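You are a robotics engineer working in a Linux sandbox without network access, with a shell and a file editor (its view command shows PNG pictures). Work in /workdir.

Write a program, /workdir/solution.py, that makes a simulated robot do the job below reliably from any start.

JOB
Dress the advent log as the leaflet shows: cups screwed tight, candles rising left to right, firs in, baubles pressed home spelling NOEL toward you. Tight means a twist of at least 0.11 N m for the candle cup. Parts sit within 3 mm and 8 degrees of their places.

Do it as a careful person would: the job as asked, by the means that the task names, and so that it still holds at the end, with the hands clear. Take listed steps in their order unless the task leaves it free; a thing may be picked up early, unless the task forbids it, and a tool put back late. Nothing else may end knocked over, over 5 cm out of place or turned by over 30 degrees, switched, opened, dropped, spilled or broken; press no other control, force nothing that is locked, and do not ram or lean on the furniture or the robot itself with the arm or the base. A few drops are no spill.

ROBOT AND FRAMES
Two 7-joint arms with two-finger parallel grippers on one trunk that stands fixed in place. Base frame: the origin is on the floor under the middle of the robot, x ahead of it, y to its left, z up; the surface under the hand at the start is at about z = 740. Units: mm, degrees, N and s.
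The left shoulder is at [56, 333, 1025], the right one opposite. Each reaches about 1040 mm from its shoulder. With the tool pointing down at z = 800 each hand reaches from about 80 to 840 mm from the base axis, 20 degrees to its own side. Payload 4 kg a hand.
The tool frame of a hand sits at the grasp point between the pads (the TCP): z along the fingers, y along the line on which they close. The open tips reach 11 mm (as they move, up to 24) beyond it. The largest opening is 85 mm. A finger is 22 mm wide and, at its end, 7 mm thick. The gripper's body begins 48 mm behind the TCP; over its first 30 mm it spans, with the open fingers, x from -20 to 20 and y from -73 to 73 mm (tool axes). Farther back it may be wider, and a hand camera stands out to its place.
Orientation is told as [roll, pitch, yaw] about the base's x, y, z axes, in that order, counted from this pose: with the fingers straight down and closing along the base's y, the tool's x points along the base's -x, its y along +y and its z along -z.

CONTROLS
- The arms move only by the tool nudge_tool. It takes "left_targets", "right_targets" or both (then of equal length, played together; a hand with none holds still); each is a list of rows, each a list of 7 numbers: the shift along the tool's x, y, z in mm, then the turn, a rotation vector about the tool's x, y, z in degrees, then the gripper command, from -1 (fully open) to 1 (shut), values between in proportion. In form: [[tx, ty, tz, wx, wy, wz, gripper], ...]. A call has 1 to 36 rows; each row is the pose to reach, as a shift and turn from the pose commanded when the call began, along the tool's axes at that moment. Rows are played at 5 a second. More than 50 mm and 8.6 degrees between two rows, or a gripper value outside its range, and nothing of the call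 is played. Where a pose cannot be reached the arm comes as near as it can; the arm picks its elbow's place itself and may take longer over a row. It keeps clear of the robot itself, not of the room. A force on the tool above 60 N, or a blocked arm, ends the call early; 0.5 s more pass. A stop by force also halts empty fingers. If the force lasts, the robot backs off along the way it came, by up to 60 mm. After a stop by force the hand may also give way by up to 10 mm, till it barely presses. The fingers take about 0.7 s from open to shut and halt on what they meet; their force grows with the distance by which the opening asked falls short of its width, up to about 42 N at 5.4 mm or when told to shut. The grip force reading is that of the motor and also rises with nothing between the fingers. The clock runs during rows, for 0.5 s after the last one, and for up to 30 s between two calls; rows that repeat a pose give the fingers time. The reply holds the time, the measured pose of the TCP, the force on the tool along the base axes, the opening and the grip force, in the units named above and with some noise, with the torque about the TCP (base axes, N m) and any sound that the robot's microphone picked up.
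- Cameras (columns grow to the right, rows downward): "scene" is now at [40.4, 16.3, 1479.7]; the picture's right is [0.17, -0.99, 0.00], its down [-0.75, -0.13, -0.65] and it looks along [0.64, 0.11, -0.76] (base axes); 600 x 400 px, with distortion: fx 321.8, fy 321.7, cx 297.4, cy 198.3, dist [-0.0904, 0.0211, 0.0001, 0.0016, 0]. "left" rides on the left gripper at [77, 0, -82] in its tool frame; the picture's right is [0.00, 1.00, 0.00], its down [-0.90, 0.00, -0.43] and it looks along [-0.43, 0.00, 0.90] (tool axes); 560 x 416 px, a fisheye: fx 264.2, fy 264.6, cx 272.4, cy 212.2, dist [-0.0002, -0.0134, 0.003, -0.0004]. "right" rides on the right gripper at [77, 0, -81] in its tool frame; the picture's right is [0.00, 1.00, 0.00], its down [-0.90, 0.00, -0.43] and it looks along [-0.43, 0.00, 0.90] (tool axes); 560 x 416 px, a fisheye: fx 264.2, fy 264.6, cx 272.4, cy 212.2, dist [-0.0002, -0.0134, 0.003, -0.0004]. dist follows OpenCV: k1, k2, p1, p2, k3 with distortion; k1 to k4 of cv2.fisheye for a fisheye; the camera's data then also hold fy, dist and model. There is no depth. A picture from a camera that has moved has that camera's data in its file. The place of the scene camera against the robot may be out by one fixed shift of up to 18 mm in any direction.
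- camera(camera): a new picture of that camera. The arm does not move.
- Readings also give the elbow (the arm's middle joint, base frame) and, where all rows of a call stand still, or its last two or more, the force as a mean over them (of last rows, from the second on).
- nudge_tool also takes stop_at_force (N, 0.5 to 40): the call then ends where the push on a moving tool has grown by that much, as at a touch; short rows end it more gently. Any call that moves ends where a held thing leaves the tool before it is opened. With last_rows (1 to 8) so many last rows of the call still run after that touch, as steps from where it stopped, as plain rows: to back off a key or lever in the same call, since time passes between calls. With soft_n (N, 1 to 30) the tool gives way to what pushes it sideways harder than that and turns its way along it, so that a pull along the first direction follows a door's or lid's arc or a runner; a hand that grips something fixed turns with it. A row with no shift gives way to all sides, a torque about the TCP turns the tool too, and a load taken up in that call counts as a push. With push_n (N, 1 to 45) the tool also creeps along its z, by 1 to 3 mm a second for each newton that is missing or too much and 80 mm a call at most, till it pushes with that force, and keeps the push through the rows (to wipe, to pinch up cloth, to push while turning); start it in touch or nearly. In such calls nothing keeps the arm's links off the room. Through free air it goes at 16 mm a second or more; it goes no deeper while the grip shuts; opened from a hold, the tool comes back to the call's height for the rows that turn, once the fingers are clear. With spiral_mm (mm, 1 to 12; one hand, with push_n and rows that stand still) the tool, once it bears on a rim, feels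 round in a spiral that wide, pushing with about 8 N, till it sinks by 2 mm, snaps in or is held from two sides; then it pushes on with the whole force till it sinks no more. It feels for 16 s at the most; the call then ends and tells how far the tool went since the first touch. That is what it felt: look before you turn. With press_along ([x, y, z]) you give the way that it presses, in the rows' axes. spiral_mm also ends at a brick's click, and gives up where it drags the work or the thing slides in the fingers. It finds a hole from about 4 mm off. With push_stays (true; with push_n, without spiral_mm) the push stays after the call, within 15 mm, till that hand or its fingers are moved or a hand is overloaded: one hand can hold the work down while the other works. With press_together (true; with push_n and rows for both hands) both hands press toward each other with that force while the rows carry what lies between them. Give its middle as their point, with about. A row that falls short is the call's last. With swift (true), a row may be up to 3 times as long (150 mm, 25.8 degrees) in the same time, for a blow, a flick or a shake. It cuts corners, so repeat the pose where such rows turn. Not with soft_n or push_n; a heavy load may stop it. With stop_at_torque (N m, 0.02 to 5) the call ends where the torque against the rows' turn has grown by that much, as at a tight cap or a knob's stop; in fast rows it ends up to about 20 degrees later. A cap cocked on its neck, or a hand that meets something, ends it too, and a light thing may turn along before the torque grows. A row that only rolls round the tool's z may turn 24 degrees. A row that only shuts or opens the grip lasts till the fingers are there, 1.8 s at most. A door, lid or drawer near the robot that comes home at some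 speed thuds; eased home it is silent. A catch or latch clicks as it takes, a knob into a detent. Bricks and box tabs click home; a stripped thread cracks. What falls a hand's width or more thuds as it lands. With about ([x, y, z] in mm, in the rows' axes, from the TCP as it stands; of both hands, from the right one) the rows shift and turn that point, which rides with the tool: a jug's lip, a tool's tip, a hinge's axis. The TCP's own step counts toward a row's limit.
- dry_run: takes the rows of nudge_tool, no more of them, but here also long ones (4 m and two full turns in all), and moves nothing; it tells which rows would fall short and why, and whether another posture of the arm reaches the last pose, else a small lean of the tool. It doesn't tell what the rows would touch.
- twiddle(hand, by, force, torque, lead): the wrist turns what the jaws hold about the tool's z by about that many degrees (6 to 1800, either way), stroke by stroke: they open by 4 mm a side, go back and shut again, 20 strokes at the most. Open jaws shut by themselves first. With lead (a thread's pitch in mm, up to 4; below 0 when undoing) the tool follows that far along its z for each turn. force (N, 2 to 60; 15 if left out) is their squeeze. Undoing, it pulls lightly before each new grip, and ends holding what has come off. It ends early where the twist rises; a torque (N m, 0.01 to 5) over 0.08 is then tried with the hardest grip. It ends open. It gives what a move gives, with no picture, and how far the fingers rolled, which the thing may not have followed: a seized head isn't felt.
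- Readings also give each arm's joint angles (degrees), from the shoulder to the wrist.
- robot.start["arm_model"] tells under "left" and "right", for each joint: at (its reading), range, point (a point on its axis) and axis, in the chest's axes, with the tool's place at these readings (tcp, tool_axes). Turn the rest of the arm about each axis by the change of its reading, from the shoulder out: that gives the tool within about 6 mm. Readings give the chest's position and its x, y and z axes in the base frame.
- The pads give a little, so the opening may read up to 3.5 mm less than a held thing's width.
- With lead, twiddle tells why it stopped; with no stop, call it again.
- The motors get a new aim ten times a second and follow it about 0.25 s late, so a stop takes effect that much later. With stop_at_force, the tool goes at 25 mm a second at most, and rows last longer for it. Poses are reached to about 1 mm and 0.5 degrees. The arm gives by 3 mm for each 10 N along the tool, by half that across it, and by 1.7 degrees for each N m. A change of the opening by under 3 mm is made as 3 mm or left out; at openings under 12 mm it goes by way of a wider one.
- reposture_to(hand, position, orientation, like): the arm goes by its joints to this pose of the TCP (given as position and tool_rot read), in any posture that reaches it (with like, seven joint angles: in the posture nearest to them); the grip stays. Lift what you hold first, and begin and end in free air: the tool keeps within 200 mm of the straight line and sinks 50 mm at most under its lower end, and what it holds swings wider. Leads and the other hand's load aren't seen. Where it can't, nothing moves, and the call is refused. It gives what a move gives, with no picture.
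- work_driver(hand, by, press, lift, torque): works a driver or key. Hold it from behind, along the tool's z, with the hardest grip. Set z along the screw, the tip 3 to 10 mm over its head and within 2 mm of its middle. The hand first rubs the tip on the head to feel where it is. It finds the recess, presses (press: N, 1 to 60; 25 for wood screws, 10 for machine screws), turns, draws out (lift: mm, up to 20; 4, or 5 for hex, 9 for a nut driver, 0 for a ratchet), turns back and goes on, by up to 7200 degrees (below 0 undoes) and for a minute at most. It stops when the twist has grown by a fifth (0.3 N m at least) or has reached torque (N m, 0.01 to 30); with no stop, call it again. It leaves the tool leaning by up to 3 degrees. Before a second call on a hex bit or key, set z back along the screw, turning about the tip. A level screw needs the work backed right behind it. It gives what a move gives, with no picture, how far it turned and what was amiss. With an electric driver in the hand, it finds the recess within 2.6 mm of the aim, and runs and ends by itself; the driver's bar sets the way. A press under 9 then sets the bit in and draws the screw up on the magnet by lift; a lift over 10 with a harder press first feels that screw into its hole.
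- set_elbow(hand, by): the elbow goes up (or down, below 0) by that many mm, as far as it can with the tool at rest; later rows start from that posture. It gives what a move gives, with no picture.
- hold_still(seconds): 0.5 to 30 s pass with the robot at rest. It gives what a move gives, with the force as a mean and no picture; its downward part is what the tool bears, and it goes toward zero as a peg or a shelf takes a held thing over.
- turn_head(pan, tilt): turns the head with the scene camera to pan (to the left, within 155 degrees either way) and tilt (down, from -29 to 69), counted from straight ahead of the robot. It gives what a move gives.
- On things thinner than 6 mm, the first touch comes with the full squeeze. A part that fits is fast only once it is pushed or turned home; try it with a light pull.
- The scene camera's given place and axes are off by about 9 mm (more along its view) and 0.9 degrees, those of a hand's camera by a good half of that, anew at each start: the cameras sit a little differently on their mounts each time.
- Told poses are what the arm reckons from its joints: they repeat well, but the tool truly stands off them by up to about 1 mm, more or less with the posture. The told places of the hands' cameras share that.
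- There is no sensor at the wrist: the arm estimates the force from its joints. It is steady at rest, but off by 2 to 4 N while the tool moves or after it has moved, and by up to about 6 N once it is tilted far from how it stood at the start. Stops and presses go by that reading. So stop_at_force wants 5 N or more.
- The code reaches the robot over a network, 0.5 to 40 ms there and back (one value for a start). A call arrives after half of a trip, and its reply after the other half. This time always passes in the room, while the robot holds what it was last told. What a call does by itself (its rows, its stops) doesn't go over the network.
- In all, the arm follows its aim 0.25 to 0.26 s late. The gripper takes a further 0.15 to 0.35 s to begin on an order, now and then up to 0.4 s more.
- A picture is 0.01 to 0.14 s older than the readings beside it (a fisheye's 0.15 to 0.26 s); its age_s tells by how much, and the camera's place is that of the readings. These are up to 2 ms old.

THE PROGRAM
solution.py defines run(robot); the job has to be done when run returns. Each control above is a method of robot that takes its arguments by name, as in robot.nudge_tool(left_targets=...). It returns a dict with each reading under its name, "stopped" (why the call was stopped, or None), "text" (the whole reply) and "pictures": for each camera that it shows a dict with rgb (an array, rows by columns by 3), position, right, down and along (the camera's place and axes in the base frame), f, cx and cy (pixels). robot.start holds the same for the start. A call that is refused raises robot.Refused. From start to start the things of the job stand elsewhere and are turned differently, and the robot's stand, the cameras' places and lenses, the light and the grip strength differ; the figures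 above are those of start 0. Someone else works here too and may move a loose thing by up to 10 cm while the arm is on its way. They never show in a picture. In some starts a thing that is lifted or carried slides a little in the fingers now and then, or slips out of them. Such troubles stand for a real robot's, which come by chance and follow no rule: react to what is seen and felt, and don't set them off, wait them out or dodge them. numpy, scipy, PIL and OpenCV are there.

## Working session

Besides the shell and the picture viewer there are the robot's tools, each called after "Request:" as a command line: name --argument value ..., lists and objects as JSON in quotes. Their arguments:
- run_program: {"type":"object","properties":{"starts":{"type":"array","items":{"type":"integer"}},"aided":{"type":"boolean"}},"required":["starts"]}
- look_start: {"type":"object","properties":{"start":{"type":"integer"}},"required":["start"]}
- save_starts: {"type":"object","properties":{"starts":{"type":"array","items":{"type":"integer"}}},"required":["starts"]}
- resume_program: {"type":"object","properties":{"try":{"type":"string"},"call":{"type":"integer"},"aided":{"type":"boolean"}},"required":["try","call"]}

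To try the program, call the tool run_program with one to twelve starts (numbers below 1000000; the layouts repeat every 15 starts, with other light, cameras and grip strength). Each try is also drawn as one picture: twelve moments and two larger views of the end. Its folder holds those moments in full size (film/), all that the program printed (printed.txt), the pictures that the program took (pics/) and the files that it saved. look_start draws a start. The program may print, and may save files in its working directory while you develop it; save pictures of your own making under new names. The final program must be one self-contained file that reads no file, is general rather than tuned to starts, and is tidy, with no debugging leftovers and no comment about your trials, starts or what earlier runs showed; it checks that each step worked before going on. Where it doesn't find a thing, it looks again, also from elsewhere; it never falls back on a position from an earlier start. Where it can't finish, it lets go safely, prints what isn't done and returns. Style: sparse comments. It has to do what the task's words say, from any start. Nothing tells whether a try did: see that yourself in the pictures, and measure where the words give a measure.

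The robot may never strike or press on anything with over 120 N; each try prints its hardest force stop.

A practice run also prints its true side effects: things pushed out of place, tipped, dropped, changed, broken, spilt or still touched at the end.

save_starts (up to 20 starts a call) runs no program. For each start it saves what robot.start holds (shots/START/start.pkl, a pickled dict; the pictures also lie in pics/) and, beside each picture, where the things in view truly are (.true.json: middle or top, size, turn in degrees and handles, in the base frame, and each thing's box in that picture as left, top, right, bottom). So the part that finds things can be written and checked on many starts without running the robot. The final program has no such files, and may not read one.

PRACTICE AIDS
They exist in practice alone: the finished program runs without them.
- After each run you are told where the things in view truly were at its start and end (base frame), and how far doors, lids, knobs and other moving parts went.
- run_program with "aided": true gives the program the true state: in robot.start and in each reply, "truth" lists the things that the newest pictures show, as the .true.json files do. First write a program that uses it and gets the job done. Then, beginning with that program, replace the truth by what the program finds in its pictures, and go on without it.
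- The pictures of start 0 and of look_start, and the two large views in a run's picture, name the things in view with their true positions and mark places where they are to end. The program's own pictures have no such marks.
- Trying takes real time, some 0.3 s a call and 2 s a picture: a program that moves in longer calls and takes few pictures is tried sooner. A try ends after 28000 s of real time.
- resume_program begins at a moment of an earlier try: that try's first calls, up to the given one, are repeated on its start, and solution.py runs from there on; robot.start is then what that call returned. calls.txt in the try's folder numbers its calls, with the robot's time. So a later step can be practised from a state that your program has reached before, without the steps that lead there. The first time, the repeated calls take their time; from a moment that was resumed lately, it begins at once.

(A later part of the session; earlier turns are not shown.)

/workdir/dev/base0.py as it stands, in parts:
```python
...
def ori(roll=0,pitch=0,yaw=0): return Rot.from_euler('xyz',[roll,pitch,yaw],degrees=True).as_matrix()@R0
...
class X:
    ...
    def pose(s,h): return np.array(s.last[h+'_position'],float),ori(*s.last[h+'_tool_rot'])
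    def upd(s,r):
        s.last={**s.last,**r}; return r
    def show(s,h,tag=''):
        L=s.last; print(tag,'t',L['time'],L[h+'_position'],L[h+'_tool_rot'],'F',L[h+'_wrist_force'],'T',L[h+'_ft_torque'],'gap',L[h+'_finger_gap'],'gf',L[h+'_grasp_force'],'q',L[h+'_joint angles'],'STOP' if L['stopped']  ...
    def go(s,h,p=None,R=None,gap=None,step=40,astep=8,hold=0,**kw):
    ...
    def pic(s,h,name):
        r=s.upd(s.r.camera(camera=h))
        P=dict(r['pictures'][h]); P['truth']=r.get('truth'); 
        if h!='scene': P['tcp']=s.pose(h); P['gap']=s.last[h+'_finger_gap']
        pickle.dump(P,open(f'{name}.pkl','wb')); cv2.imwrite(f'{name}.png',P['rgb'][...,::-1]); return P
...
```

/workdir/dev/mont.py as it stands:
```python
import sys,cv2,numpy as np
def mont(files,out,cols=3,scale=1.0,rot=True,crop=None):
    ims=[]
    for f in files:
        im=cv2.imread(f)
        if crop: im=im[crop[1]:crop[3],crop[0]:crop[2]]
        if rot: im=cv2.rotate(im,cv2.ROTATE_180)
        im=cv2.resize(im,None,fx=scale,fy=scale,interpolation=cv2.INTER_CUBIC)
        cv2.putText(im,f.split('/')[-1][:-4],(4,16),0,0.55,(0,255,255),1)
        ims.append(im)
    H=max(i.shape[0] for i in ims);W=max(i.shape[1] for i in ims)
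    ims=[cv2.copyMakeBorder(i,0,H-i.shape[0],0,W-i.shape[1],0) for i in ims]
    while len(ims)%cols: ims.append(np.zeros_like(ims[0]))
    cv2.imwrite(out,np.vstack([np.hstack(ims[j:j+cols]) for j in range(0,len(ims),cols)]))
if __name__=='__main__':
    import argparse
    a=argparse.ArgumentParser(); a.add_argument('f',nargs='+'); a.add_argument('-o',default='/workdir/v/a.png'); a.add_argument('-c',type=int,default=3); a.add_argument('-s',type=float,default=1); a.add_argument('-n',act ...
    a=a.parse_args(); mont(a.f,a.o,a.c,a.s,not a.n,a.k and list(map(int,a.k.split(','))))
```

View /workdir/v/a.png

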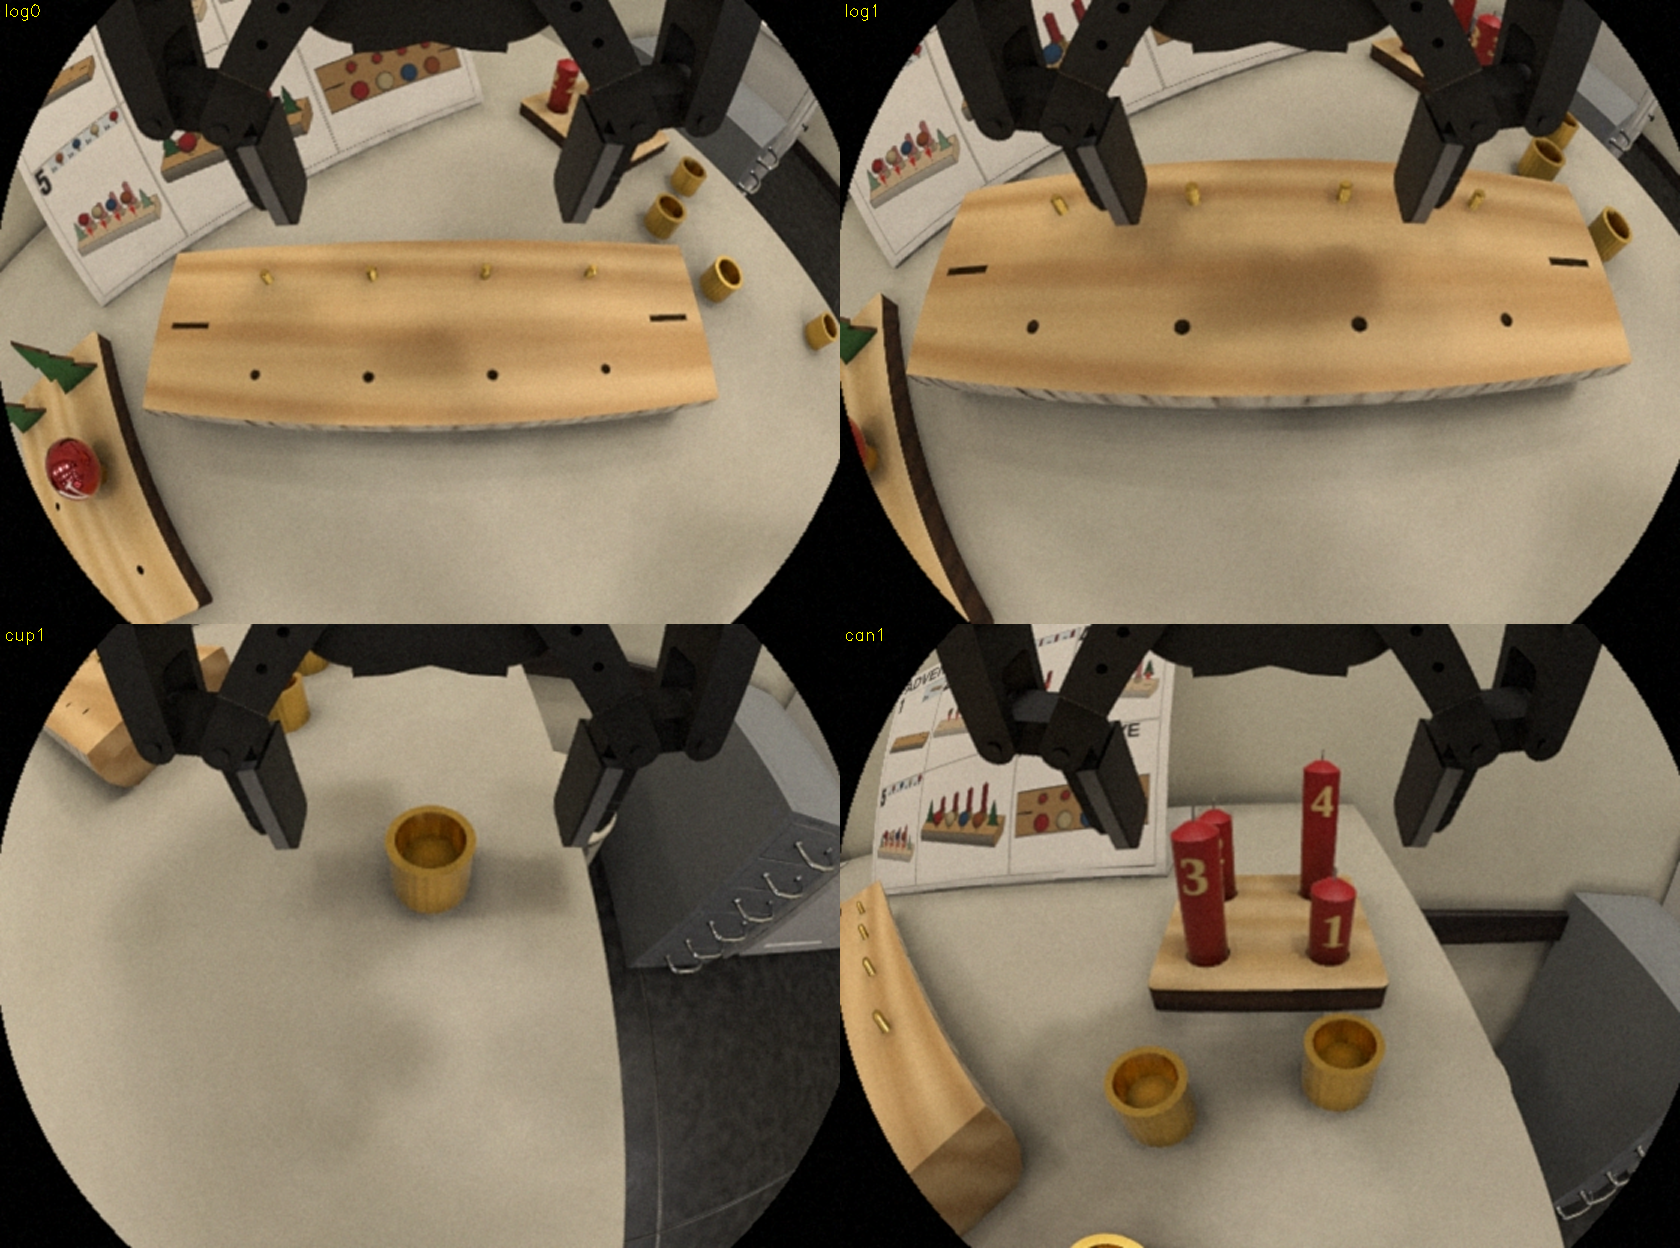

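View /workdir/v/b.png

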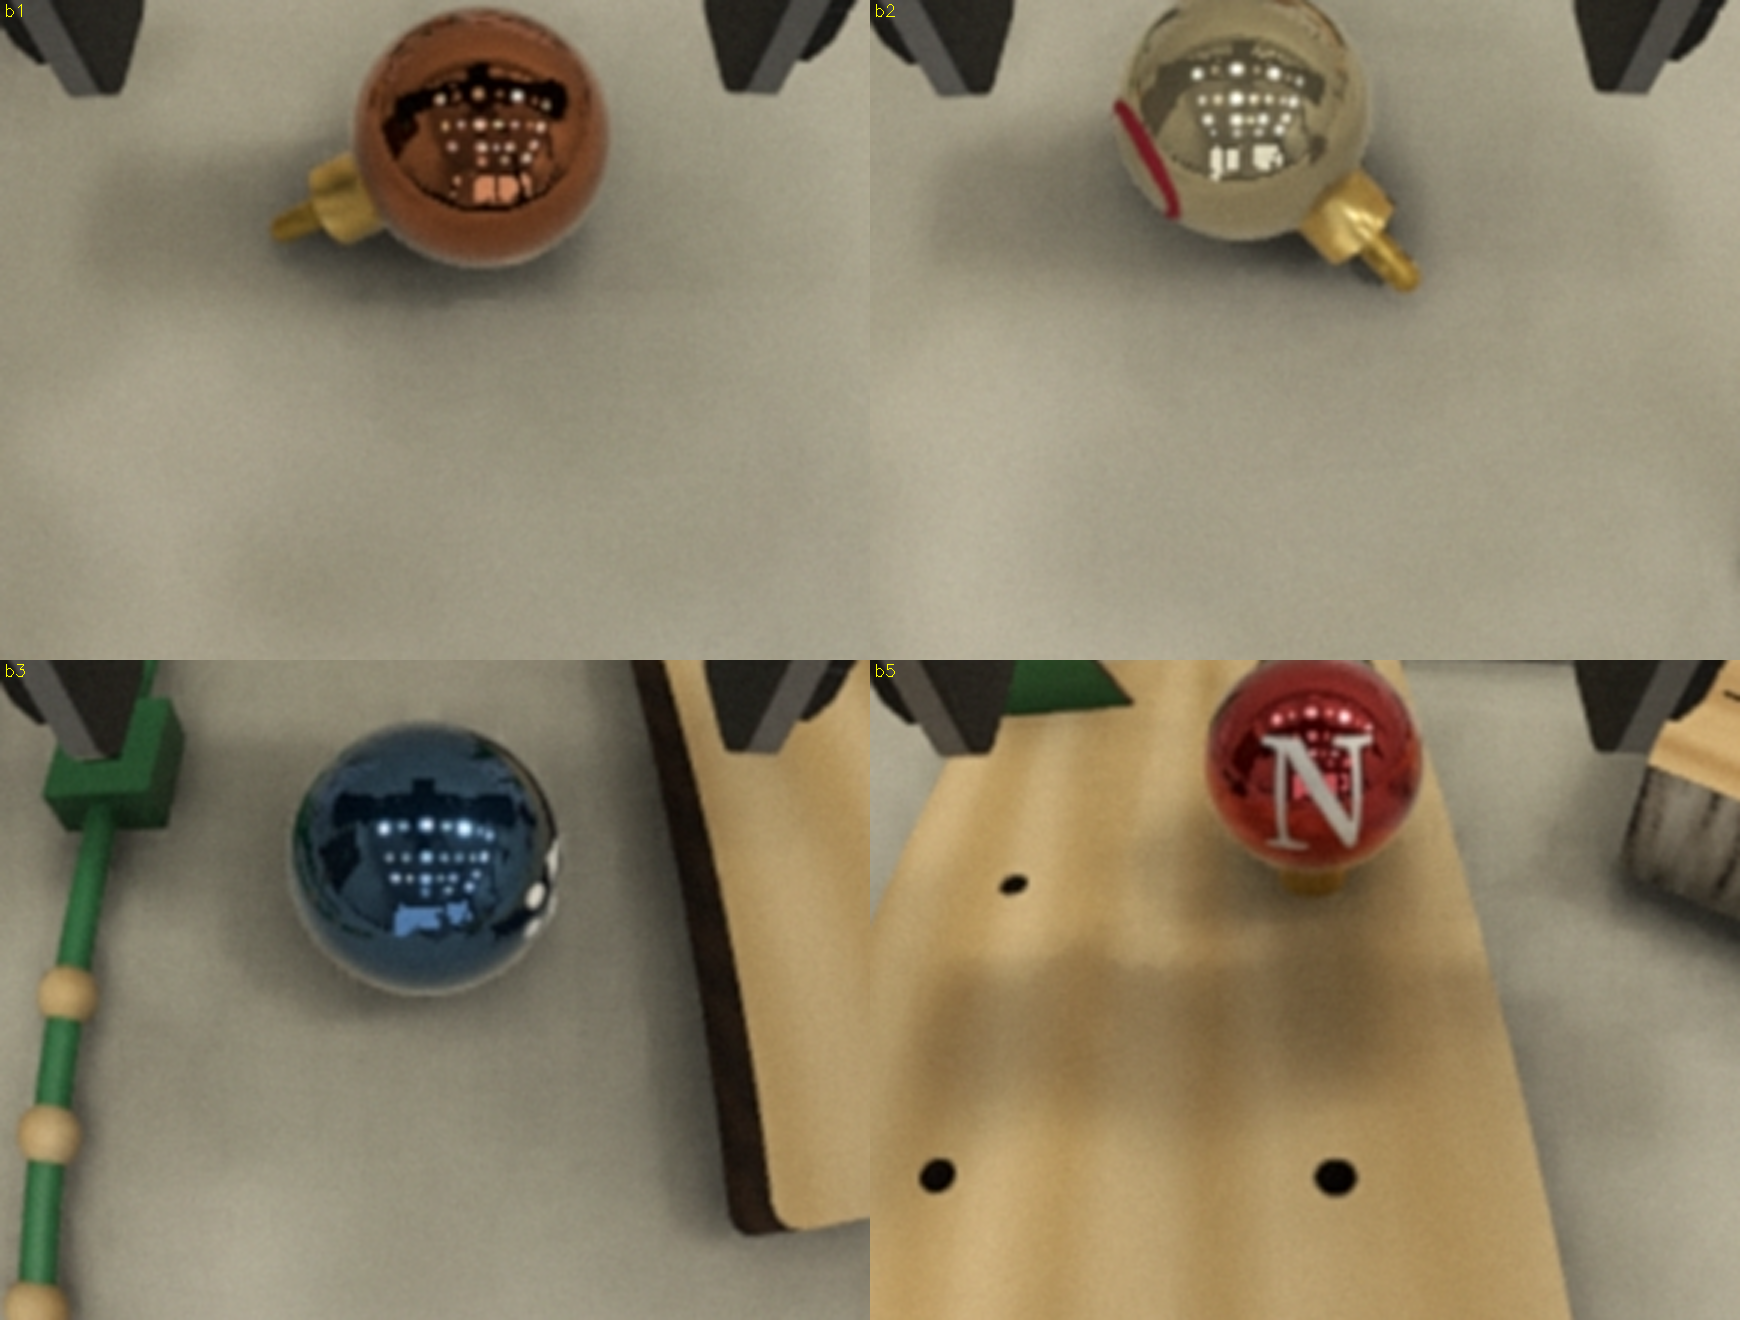

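View /workdir/v/c.png

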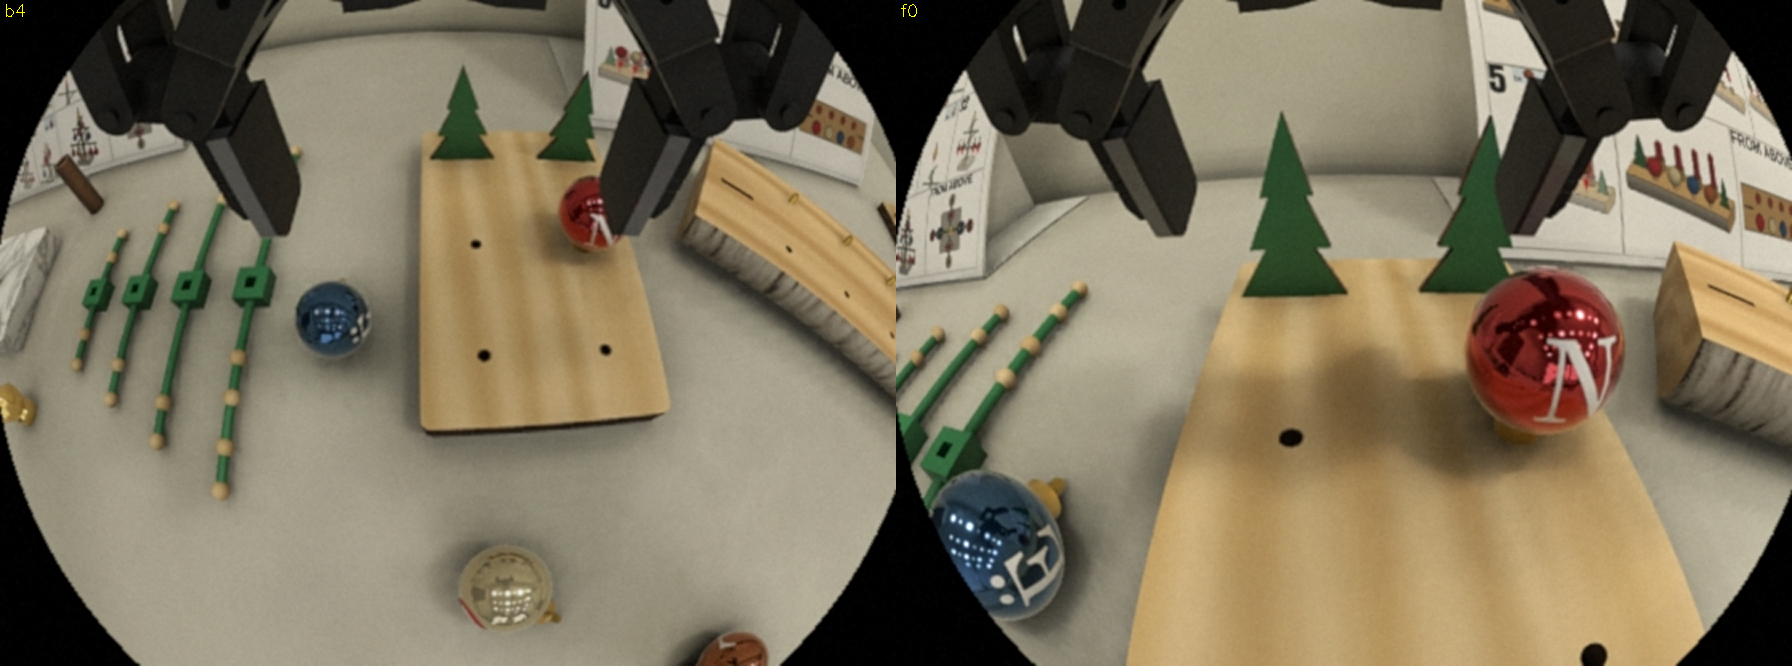

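```bash
cd /workdir/dev && cat > cam0.py <<'E'
import numpy as np, cv2, pickle
def load(f): return pickle.load(open(f,'rb'))
def axes(P): return np.array([P['right'],P['down'],P['along']],float)
def proj(P,X):
    X=np.asarray(X,float); c=(X-P['position'])@axes(P).T; d=P['dist']
    if P['model']=='fisheye':
        r=np.hypot(c[...,0],c[...,1])+1e-9; t=np.arctan2(r,c[...,2]); t2=t*t
        s=t*(1+t2*(d[0]+t2*(d[1]+t2*(d[2]+t2*d[3]))))/r; x,y=c[...,0]*s,c[...,1]*s
    else:
        a,b=c[...,0]/c[...,2],c[...,1]/c[...,2]; r2=a*a+b*b; k=1+r2*(d[0]+r2*(d[1]+r2*d[4]))
        x=a*k+2*d[2]*a*b+d[3]*(r2+2*a*a); y=b*k+d[2]*(r2+2*b*b)+2*d[3]*a*b
    return np.stack([x*P['f']+P['cx'],y*P['fy']+P['cy']],-1)
def ray(P,uv):
    uv=np.asarray(uv,float); x=(uv[...,0]-P['cx'])/P['f']; y=(uv[...,1]-P['cy'])/P['fy']; d=P['dist']
    if P['model']=='fisheye':
        r=np.hypot(x,y)+1e-9; t=r.copy()
        for _ in range(8):
            t2=t*t; t=r/(1+t2*(d[0]+t2*(d[1]+t2*(d[2]+t2*d[3]))))
        c=np.stack([x/r*np.sin(t),y/r*np.sin(t),np.cos(t)],-1)
    else:
        a,b=x.copy(),y.copy()
        for _ in range(10):
            r2=a*a+b*b; k=1+r2*(d[0]+r2*(d[1]+r2*d[4]))
            a,b=(x-2*d[2]*a*b-d[3]*(r2+2*a*a))/k,(y-d[2]*(r2+2*b*b)-2*d[3]*a*b)/k
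        c=np.stack([a,b,np.ones_like(a)],-1); c/=np.linalg.norm(c,axis=-1,keepdims=True)
    return c@axes(P)
def onz(P,uv,z):
    r=ray(P,uv); return P['position']+r*((z-P['position'][2])/r[...,2])[...,None]
def ortho(P,o,ex,ey,w,h,res):
    u,v=np.meshgrid(np.arange(-w/2,w/2+1e-6,res),np.arange(-h/2,h/2+1e-6,res))
    uv=proj(P,np.asarray(o)+u[...,None]*np.asarray(ex)+v[...,None]*np.asarray(ey)).astype(np.float32)
    return cv2.remap(P['rgb'],uv[...,0],uv[...,1],cv2.INTER_CUBIC)
E
python3 - <<'E'
import sys; sys.path.insert(0,'/workdir/dev')
from cam0 import *
a=np.radians(-123); ex=np.array([np.cos(a),np.sin(a),0]); ey=np.array([-np.sin(a),np.cos(a),0])
out=[]
for n in ('log0','log1'):
    P=load(f'/workdir/runs/003_start0/{n}.pkl')
    im=ortho(P,[650,55,796],ex,-ey,400,140,0.25); out.append(im)
    g=im.sum(2)/3
    k,lab,st,ce=cv2.connectedComponentsWithStats((g<75).astype(np.uint8))
    for s,c in zip(st[1:],ce[1:]):
        if 100<s[4]<4000: print(n,(c*0.25-[200,70])*[1,-1],s[2:4]*0.25)
cv2.imwrite('/workdir/v/a.png',np.vstack(out)[...,::-1])
print(P['truth'][0])
E
```

```text
log0 [-92.98225806  69.09193548] [6.5 2. ]
log0 [-84.36779661  68.91949153] [8.25 2.75]
log0 [88.00348837 69.4872093 ] [14.5   1.75]
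log0 [153.28616229  66.18669149] [23.75  9.75]
log0 [199.46989529  37.97905759] [ 1.5 10.5]
log0 [140.40416019   3.74358476] [27.   3.5]
log0 [-140.04876374   -0.69660027] [27.5  4. ]
log0 [ 92.08538732 -24.75440141] [4.75 4.75]
log0 [ 31.01340694 -25.58123028] [5.25 5.  ]
log0 [-29.79855072 -26.54347826] [5.25 5.25]
log0 [-90.53817365 -27.46107784] [5.25 5.25]
log1 [155.85176185  68.25060753] [15.75  4.75]
log1 [-125.184   48.421] [7.25 4.  ]
log1 [69.7296748  34.17682927] [3.75 3.75]
log1 [187.08511058  27.09998684] [17.75 17.75]
log1 [-171.76646447   18.14254766] [19.25 12.75]
log1 [-190.09816384    6.01624294] [11.75  8.  ]
log1 [131.62799521   0.22883387] [25.5  3.5]
log1 [-133.49379491   -3.35434357] [26.5  4. ]
log1 [ 85.87540984 -26.51885246] [5.   5.25]
log1 [ 28.41812865 -27.24707602] [5.   5.25]
log1 [-29.05849582 -28.15320334] [5.25 5.25]
log1 [-86.76029412 -28.94926471] [5.25 5.5 ]
log1 [-198.11959459  -35.36351351] [5.25 7.25]
log1 [ 71.86830357 -54.13839286] [7.75 1.5 ]
log1 [ 10.6196509  -55.36036036] [30.25  3.5 ]
log1 [198.46315193 -66.43594104] [ 4.75 10.75]
{'name': 'birch log', 'centre': [650.0, 55.0, 768.0], 'size': [360.0, 114.0, 56.0], 'yaw': -123.0, 'tilt': 0, 'foot_top_z': [740.0, 796.0]}
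```

View /workdir/v/a.png

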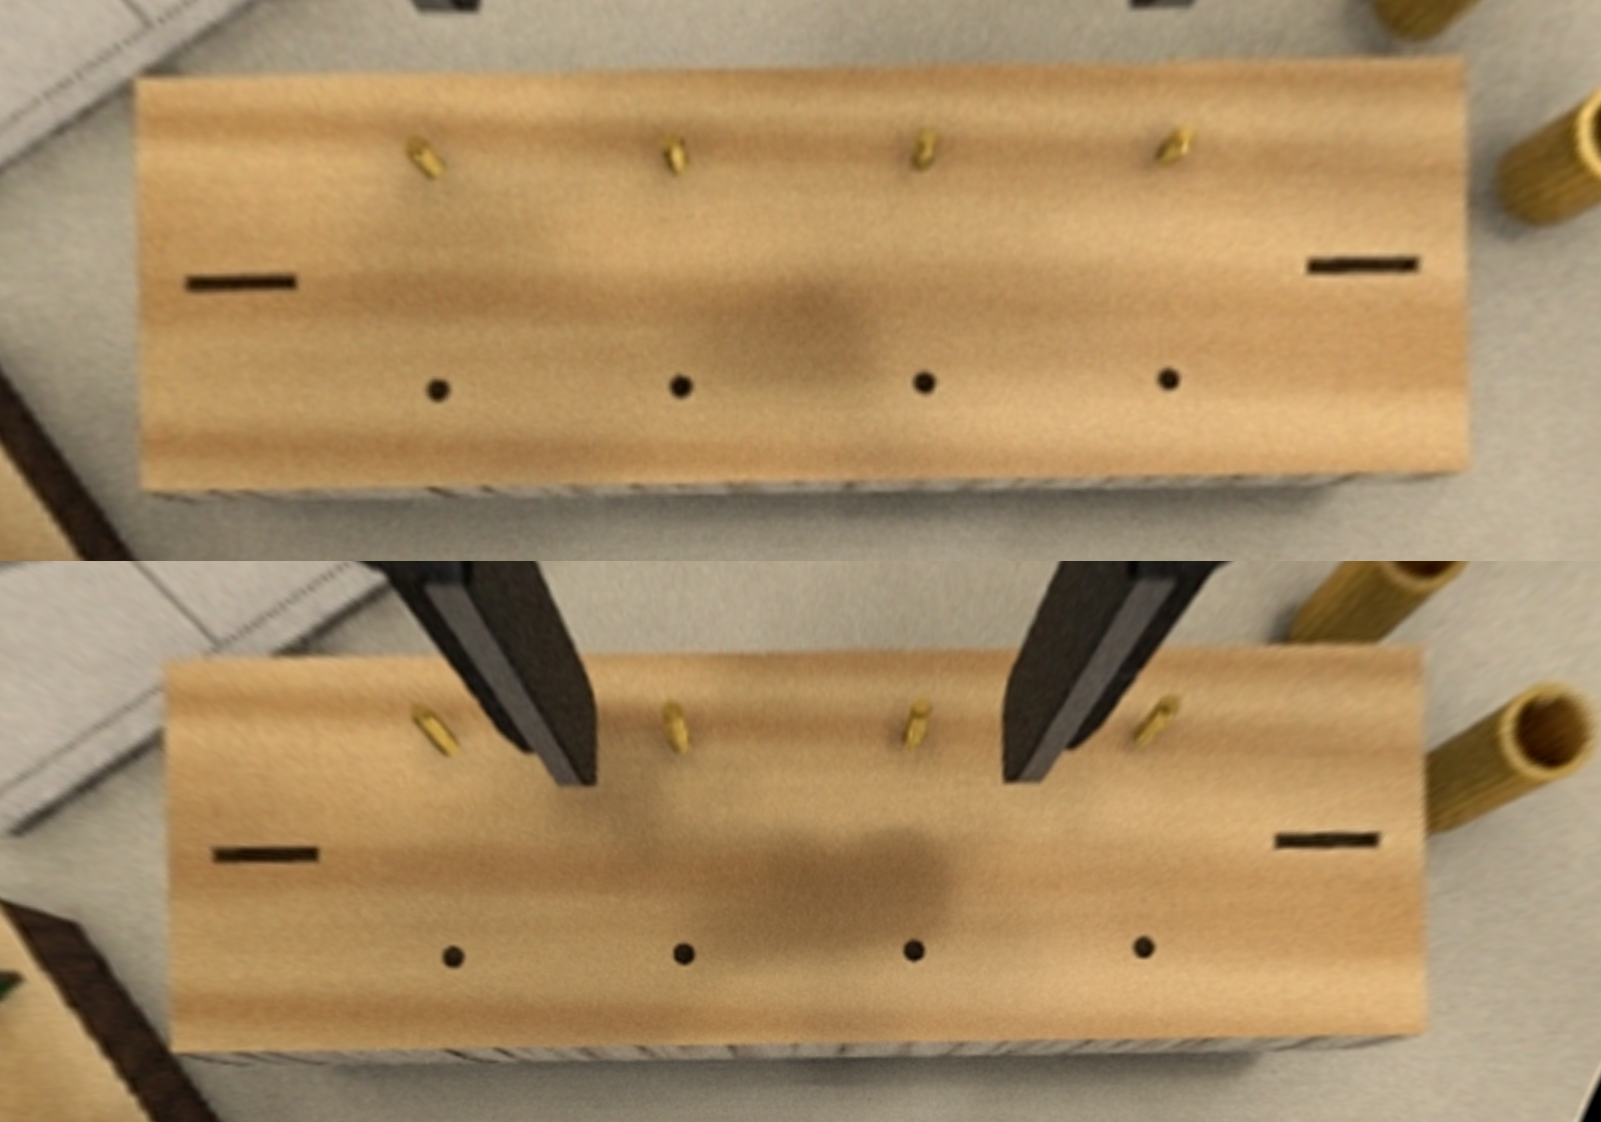

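```bash
cd /workdir/dev && cat > e2.py <<'E'
def tr(x,name):
    r=x.upd(x.r.camera(camera='scene'))
    return [t for t in r['truth'] if t['name']==name]
def run(robot):
    x=X(robot); h='left'
    x.go('right',[400,-450,1000],ori())
    x.go(h,[400,150,900],ori())
    for g in (85,71,45,30,22,5):
        x.go(h,[400,150,775],ori(),gap=g,hold=4)
        x.go(h,[400,150,740],ori(),stop_at_force=5,step=2); x.show(h,f'gap {g}')
        x.upd(robot.hold_still(seconds=0.6)); x.show(h,'   ')
        x.go(h,[400,150,780],ori())
    x.go(h,[500,100,900],ori(0,0,141),gap=71); x.show(h)
    x.go(h,[629,49,815],ori(0,0,141),hold=2); x.show(h)
    x.go(h,[629,49,780],ori(0,0,141),stop_at_force=5,step=2); x.show(h,'logtop')
    x.upd(robot.hold_still(seconds=0.6)); x.show(h,'   ')
    z=x.pose(h)[0][2]
    x.go(h,[629,49,z+20],gap=84,hold=2)
    x.go(h,[605.7,67.9,z+20],ori(0,0,141),hold=1)
    x.go(h,[605.7,67.9,z+2.5],ori(0,0,141),hold=1,stop_at_force=6); x.show(h); x.pic(h,'g0')
    x.go(h,gap=0,hold=5); x.show(h,'grip'); x.pic(h,'g1')
    c=np.array([629,49,z+2.5])
    for a in range(20,161,20):
        a=min(a,141); an=np.radians(51-a)
        x.go(h,c+30*np.array([-np.sin(an),np.cos(an),0]),ori(0,0,141-a),astep=4); x.show(h,f'turn {a}')
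    print(tr(x,'birch log'))
    p=x.pose(h)[0]
    x.go(h,p+[-40,-30,0],step=10); x.show(h)
    print(tr(x,'birch log')); x.pic(h,'g2')
    x.go(h,x.pose(h)[0]+[0,0,10],step=2,hold=4); x.show(h,'lift'); x.pic(h,'g3')
    print(tr(x,'birch log'))
    x.go(h,x.pose(h)[0]+[0,0,-10],step=2); x.show(h)
    x.go(h,gap=85,hold=4)
    x.go(h,x.pose(h)[0]+[0,0,100])
    print(tr(x,'birch log'))
E
cat base0.py e2.py > ../solution.py
```

```text
(no output)
```

Request:
run_program --starts '[2]' --aided true

```text
start 2: the program ran to its end; ended at 79 s after 55 calls; force stops 0; side effects: none; picture: runs/004_start2/film.png
truly, at the start (base frame, mm): birch log middle [629.0, 49.0, 768.0], turned 51.0 degrees; advent candle middle [723.0, -271.0, 775.0], turned -87.0 degrees; advent candle middle [784.0, -204.0, 783.0], turned -87.0 degrees; advent candle middle [720.0, -207.0, 790.0], turned -87.0 degrees; advent candle middle [787.0, -268.0, 798.0], turned -87.0 degrees; flat fir middle [747.0, 355.0, 794.0], turned -90.0 degrees; flat fir middle [747.0, 275.0, 794.0], turned -90.0 degrees; candle cup middle [530.0, -226.0, 754.0], turned 62.0 degrees; letter bauble middle [665.0, 280.0, 779.0], turned -90.0 degrees; candle cup middle [473.0, -297.0, 754.0], turned -106.0 degrees; letter bauble middle [497.0, 313.0, 757.0], turned 74.0 degrees; candle cup middle [593.0, -173.0, 754.0], turned -77.0 degrees; letter bauble middle [715.0, 424.0, 757.0], turned 0.0 degrees; candle cup middle [652.0, -237.0, 754.0], turned -84.0 degrees; letter bauble middle [590.0, 280.0, 779.0], turned -90.0 degrees; pick rack middle [665.0, 315.0, 750.0], turned -90.0 degrees
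truly, at the end (base frame, mm): birch log middle [650.0, 54.0, 768.0], turned 47.0 degrees; advent candle middle [723.0, -271.0, 775.0], turned -87.0 degrees; advent candle middle [784.0, -204.0, 783.0], turned -87.0 degrees; advent candle middle [720.0, -207.0, 790.0], turned -87.0 degrees; advent candle middle [787.0, -268.0, 798.0], turned -87.0 degrees; flat fir middle [747.0, 356.0, 794.0], turned -90.0 degrees; flat fir middle [747.0, 277.0, 794.0], turned -89.0 degrees; candle cup middle [530.0, -226.0, 754.0], turned 62.0 degrees; letter bauble middle [666.0, 281.0, 779.0], turned -89.0 degrees; candle cup middle [473.0, -297.0, 754.0], turned -106.0 degrees; letter bauble middle [497.0, 313.0, 757.0], turned 74.0 degrees; candle cup middle [593.0, -173.0, 754.0], turned -77.0 degrees; letter bauble middle [715.0, 424.0, 757.0], turned 0.0 degrees; candle cup middle [652.0, -237.0, 754.0], turned -84.0 degrees; letter bauble middle [591.0, 280.0, 779.0], turned -89.0 degrees; leaflet middle [935.0, 1.0, 873.0], turned -90.0 degrees
606.0, 65.6, 808.6] [0.6, 0.0, 119.7] F [-4.2, -1.5, 4.0] T [0.11, 0.25, -0.2] gap 30.8 gf 7.4 q [13.8, 56.1, -25.5, 66.4, 23.2, 62.5, 20.3] STOP stopped in row 5 (left hand): the held thing left the tool; the commanded pose is now the measured one
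turn 40 t 59.3 [620.0, 73.1, 808.8] [0.2, 0.5, 100.7] F [-9.4, -7.6, 11.5] T [0.04, 0.16, -0.06] gap 5.5 gf 31.7 q [11.3, 57.9, -29.5, 64.1, 27.0, 64.2, 38.8]  
turn 60 t 60.9 [632.6, 77.2, 809.0] [0.1, 0.1, 80.9] F [-14.2, -5.0, 22.3] T [0.09, 0.31, -0.14] gap 5.5 gf 31.5 q [9.9, 60.1, -33.2, 60.7, 30.9, 67.2, 58.0]  
turn 80 t 62.4 [643.0, 77.8, 808.7] [0.3, 0.0, 61.1] F [-21.5, 0.5, 30.9] T [-0.14, 0.29, -0.19] gap 5.5 gf 31.6 q [9.1, 62.4, -36.8, 57.3, 34.3, 70.0, 77.4]  
turn 100 t 64.5 [655.5, 78.4, 808.8] [0.2, 0.0, 41.9] F [-2.3, 0.1, 3.3] T [0.29, 0.01, -0.07] gap 0.0 gf 25.0 q [8.6, 64.4, -39.8, 53.9, 37.4, 72.5, 96.6] STOP stopped in row 6 (left hand): the held thing left the tool; the commanded pose is now the measured one
turn 120 t 66.2 [659.5, 62.3, 808.8] [0.3, -0.5, 21.0] F [-1.8, 6.8, 10.1] T [0.13, -0.05, 0.09] gap 0.0 gf 25.9 q [9.9, 66.2, -42.7, 50.9, 40.7, 74.5, 115.8]  
turn 140 t 68.1 [660.9, 52.0, 808.7] [0.0, -0.3, 1.3] F [-2.1, 11.2, 17.5] T [0.16, 0.1, -0.13] gap 0.0 gf 25.6 q [10.3, 67.7, -45.7, 49.0, 43.2, 76.0, 134.6]  
turn 141 t 68.9 [661.1, 51.6, 808.6] [0.0, 0.0, 0.3] F [-0.6, 14.3, 24.6] T [0.16, 0.33, -0.11] gap 0.0 gf 25.4 q [10.4, 68.0, -45.9, 48.1, 43.2, 76.7, 136.0]  
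[{'name': 'birch log', 'centre': [687.0, 73.0, 768.0], 'size': [360.0, 114.0, 56.0], 'yaw': 49.0, 'tilt': 0, 'foot_top_z': [740.0, 796.0]}]
 t 70.4 [626.7, 19.5, 809.0] [-0.2, -1.2, 0.4] F [10.8, 7.5, 20.7] T [0.54, 0.11, -0.11] gap 0.0 gf 25.5 q [12.3, 65.0, -45.4, 56.1, 43.3, 72.1, 128.9]  
[{'name': 'birch log', 'centre': [654.0, 43.0, 768.0], 'size': [360.0, 114.0, 56.0], 'yaw': 49.0, 'tilt': 0, 'foot_top_z': [740.0, 796.0]}]
lift t 72.8 [620.8, 16.3, 808.6] [-0.4, -0.2, 0.0] F [4.9, 3.5, 9.2] T [0.22, -0.08, -0.14] gap 0.0 gf 25.7 q [12.4, 65.2, -45.8, 56.1, 42.7, 72.7, 129.2]  
[{'name': 'birch log', 'centre': [654.0, 43.0, 768.0], 'size': [360.0, 114.0, 56.0], 'yaw': 49.0, 'tilt': 0, 'foot_top_z': [740.0, 796.0]}]
 t 74.4 [620.8, 16.3, 808.6] [-0.4, -0.2, 0.0] F [1.4, 5.9, 23.0] T [0.3, 0.14, -0.13] gap 0.0 gf 25.4 q [12.4, 65.2, -45.7, 56.1, 42.7, 72.6, 129.2]  
[{'name': 'birch log', 'centre': [650.0, 54.0, 768.0], 'size': [360.0, 114.0, 56.0], 'yaw': 47.0, 'tilt': 0, 'foot_top_z': [740.0, 796.0]}]
```

```bash
cd /workdir/runs/004_start2 && cut -c1-260 printed.txt | head -24; python3 /workdir/dev/mont.py g0.png g1.png g2.png -c 3 -s 1.1
```

```text
gap 85 t 9.7 [400.4, 149.7, 750.7] [0.0, 0.0, 0.0] F [-0.6, -0.6, 1.3] T [0.1, -0.24, 0.05] gap 85.1 gf 0.2 q [-4.9, 51.9, -49.5, 117.2, 62.2, 42.6, 94.7] STOP stopped in row 14 (left hand): the force on the tool changed by as much as was asked; the commanded 
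    t 10.8 [400.5, 149.7, 750.8] [0.0, 0.0, 0.0] F [-0.5, -0.6, 1.0] T [0.12, -0.23, 0.05] gap 85.1 gf 0.0 q [-4.9, 51.9, -49.5, 117.2, 62.2, 42.5, 94.7]  
gap 71 t 16.0 [400.3, 149.3, 755.8] [-0.1, -0.1, 0.0] F [0.9, -1.1, 1.1] T [0.07, 0.13, 0.03] gap 71.3 gf 0.0 q [-5.1, 51.2, -49.8, 117.3, 61.4, 42.7, 95.2] STOP stopped in row 12 (left hand): the force on the tool changed by as much as was asked; the commande
    t 17.1 [400.4, 149.5, 755.8] [-0.1, -0.1, 0.0] F [0.9, -0.7, 0.8] T [0.04, 0.12, 0.03] gap 71.3 gf 0.1 q [-5.2, 51.2, -49.8, 117.3, 61.4, 42.7, 95.2]  
gap 45 t 21.6 [400.1, 149.9, 761.7] [-0.1, -0.1, 0.0] F [-0.7, -0.4, 1.4] T [0.36, -0.1, -0.02] gap 45.3 gf 0.2 q [-5.5, 50.5, -50.4, 117.2, 60.3, 43.2, 96.1] STOP stopped in row 9 (left hand): the force on the tool changed by as much as was asked; the command
    t 22.7 [400.3, 149.9, 761.7] [-0.1, -0.2, 0.0] F [-0.6, -0.5, 1.1] T [0.36, -0.13, -0.01] gap 45.3 gf 0.0 q [-5.6, 50.5, -50.4, 117.2, 60.4, 43.1, 96.1]  
gap 30 t 27.0 [400.2, 150.2, 763.5] [-0.1, -0.1, 0.0] F [0.1, -1.6, 0.8] T [0.37, 0.06, 0.04] gap 30.4 gf 0.0 q [-5.6, 50.2, -50.5, 117.2, 59.9, 43.2, 96.4] STOP stopped in row 8 (left hand): the force on the tool changed by as much as was asked; the commanded
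    t 28.1 [400.3, 150.3, 763.5] [-0.1, -0.2, 0.0] F [0.2, -1.5, 0.3] T [0.37, 0.07, 0.03] gap 30.4 gf 0.2 q [-5.7, 50.2, -50.4, 117.3, 60.0, 43.2, 96.3]  
gap 22 t 32.4 [399.8, 149.7, 764.1] [-0.1, -0.3, -0.1] F [-0.9, -0.5, 1.4] T [0.14, -0.22, 0.13] gap 22.3 gf 0.1 q [-5.5, 50.0, -50.3, 117.3, 59.9, 43.0, 96.3] STOP stopped in row 7 (left hand): the force on the tool changed by as much as was asked; the comman
    t 33.5 [399.8, 149.9, 764.1] [-0.1, -0.3, -0.1] F [-1.1, -0.4, 1.2] T [0.11, -0.21, 0.11] gap 22.3 gf 0.0 q [-5.5, 50.0, -50.3, 117.4, 59.9, 43.0, 96.3]  
gap 5 t 38.0 [399.6, 149.8, 764.0] [-0.1, -0.1, -0.1] F [0.1, -0.8, 1.3] T [0.32, 0.05, 0.04] gap 4.8 gf 0.0 q [-5.5, 50.0, -50.3, 117.2, 59.6, 43.1, 96.7] STOP stopped in row 9 (left hand): the force on the tool changed by as much as was asked; the commanded 
    t 39.1 [399.8, 150.0, 764.1] [-0.1, -0.2, -0.1] F [0.2, -0.8, 0.7] T [0.33, 0.06, 0.04] gap 4.8 gf 0.1 q [-5.5, 49.9, -50.3, 117.3, 59.7, 43.0, 96.7]  
 t 44.1 [500.6, 99.3, 899.9] [-0.1, 0.1, 141.2] F [-0.1, -0.7, 0.3] T [0.08, -0.03, -0.12] gap 70.8 gf 0.2 q [13.2, 35.6, -23.3, 88.3, 15.6, 59.2, -1.8]  
 t 46.0 [628.5, 48.9, 814.3] [0.0, -0.1, 141.0] F [0.1, 0.1, 1.0] T [-0.03, 0.03, -0.05] gap 70.8 gf 0.2 q [17.6, 58.3, -20.9, 58.3, 19.3, 66.5, 2.1]  
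logtop t 48.6 [628.1, 48.7, 800.7] [0.0, -0.1, 141.0] F [-1.0, -0.1, 1.9] T [0.24, -0.12, -0.03] gap 70.8 gf 0.1 q [17.7, 59.3, -20.6, 58.8, 19.5, 65.0, 1.9] STOP stopped in row 10 (left hand): the force on the tool changed by as much as was asked; the command
    t 49.7 [628.3, 48.5, 800.7] [0.0, -0.1, 141.0] F [-0.7, -0.5, 1.0] T [0.22, -0.13, -0.02] gap 70.8 gf 0.1 q [17.7, 59.3, -20.6, 58.8, 19.5, 65.0, 1.9]  
 t 53.2 [605.2, 68.2, 802.6] [0.0, -0.1, 141.0] F [-0.2, 0.0, 1.3] T [0.14, 0.08, 0.06] gap 84.9 gf 0.1 q [15.9, 55.4, -20.5, 67.6, 19.4, 60.5, 1.2]  
grip t 55.8 [605.5, 68.3, 803.0] [0.3, 0.2, 140.9] F [0.3, 0.9, -0.3] T [-0.22, 0.1, -0.47] gap 71.5 gf 32.4 q [15.6, 55.2, -20.7, 67.9, 19.2, 60.0, 1.5]  
turn 20 t 57.8 [606.0, 65.6, 808.6] [0.6, 0.0, 119.7] F [-4.2, -1.5, 4.0] T [0.11, 0.25, -0.2] gap 30.8 gf 7.4 q [13.8, 56.1, -25.5, 66.4, 23.2, 62.5, 20.3] STOP stopped in row 5 (left hand): the held thing left the tool; the commanded pose is now the measured
turn 40 t 59.3 [620.0, 73.1, 808.8] [0.2, 0.5, 100.7] F [-9.4, -7.6, 11.5] T [0.04, 0.16, -0.06] gap 5.5 gf 31.7 q [11.3, 57.9, -29.5, 64.1, 27.0, 64.2, 38.8]  
turn 60 t 60.9 [632.6, 77.2, 809.0] [0.1, 0.1, 80.9] F [-14.2, -5.0, 22.3] T [0.09, 0.31, -0.14] gap 5.5 gf 31.5 q [9.9, 60.1, -33.2, 60.7, 30.9, 67.2, 58.0]  
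turn 80 t 62.4 [643.0, 77.8, 808.7] [0.3, 0.0, 61.1] F [-21.5, 0.5, 30.9] T [-0.14, 0.29, -0.19] gap 5.5 gf 31.6 q [9.1, 62.4, -36.8, 57.3, 34.3, 70.0, 77.4]  
turn 100 t 64.5 [655.5, 78.4, 808.8] [0.2, 0.0, 41.9] F [-2.3, 0.1, 3.3] T [0.29, 0.01, -0.07] gap 0.0 gf 25.0 q [8.6, 64.4, -39.8, 53.9, 37.4, 72.5, 96.6] STOP stopped in row 6 (left hand): the held thing left the tool; the commanded pose is now the measured 
turn 120 t 66.2 [659.5, 62.3, 808.8] [0.3, -0.5, 21.0] F [-1.8, 6.8, 10.1] T [0.13, -0.05, 0.09] gap 0.0 gf 25.9 q [9.9, 66.2, -42.7, 50.9, 40.7, 74.5, 115.8]  
```

View /workdir/v/a.png

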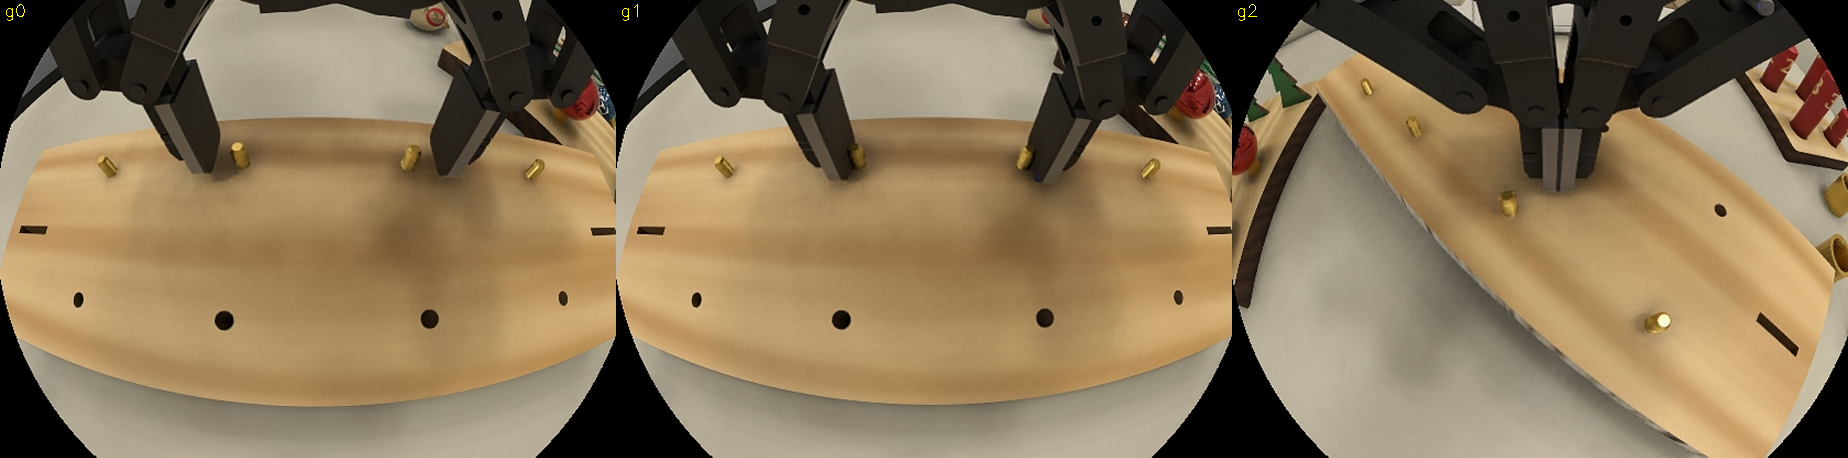

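```bash
cd /workdir/dev && cat > e3.py <<'E'
def tr(x,name):
    r=x.upd(x.r.camera(camera='scene'))
    return [t for t in r['truth'] if t['name']==name]
def logp(x):
    t=tr(x,'birch log')[0]; return np.array(t['centre'][:2]),t['yaw']
def e(a): return np.array([np.cos(np.radians(a)),np.sin(np.radians(a))])
def run(robot):
    x=X(robot); h='left'
    x.go('right',[400,-450,1000],ori())
    c,a=logp(x)
    s=c-99*e(a)+30*e(a+90)
    x.go(h,[*s,900],ori(0,0,a),gap=25,hold=2)
    x.go(h,[*s,811],ori(0,0,a),stop_at_force=8); x.show(h)
    x.go(h,gap=0,hold=4); x.show(h,'grip')
    for k in range(5):
        x.go(h,x.pose(h)[0]+[*(20*e(a+30)*-1),0],step=5); c,a1=logp(x); x.show(h,f'{c} {a1}')
    for k in range(10):
        c,a=logp(x)
        x.go(h,x.pose(h)[0]+[*(20*e(a+90)),0],ori(0,0,a-4),step=5); c,a1=logp(x); x.show(h,f'{c} {a1}')
    x.go(h,gap=25,hold=4)
    x.go(h,x.pose(h)[0]+[0,0,100])
    print(logp(x))
E
cat base0.py e3.py > ../solution.py
```

```text
(no output)
```

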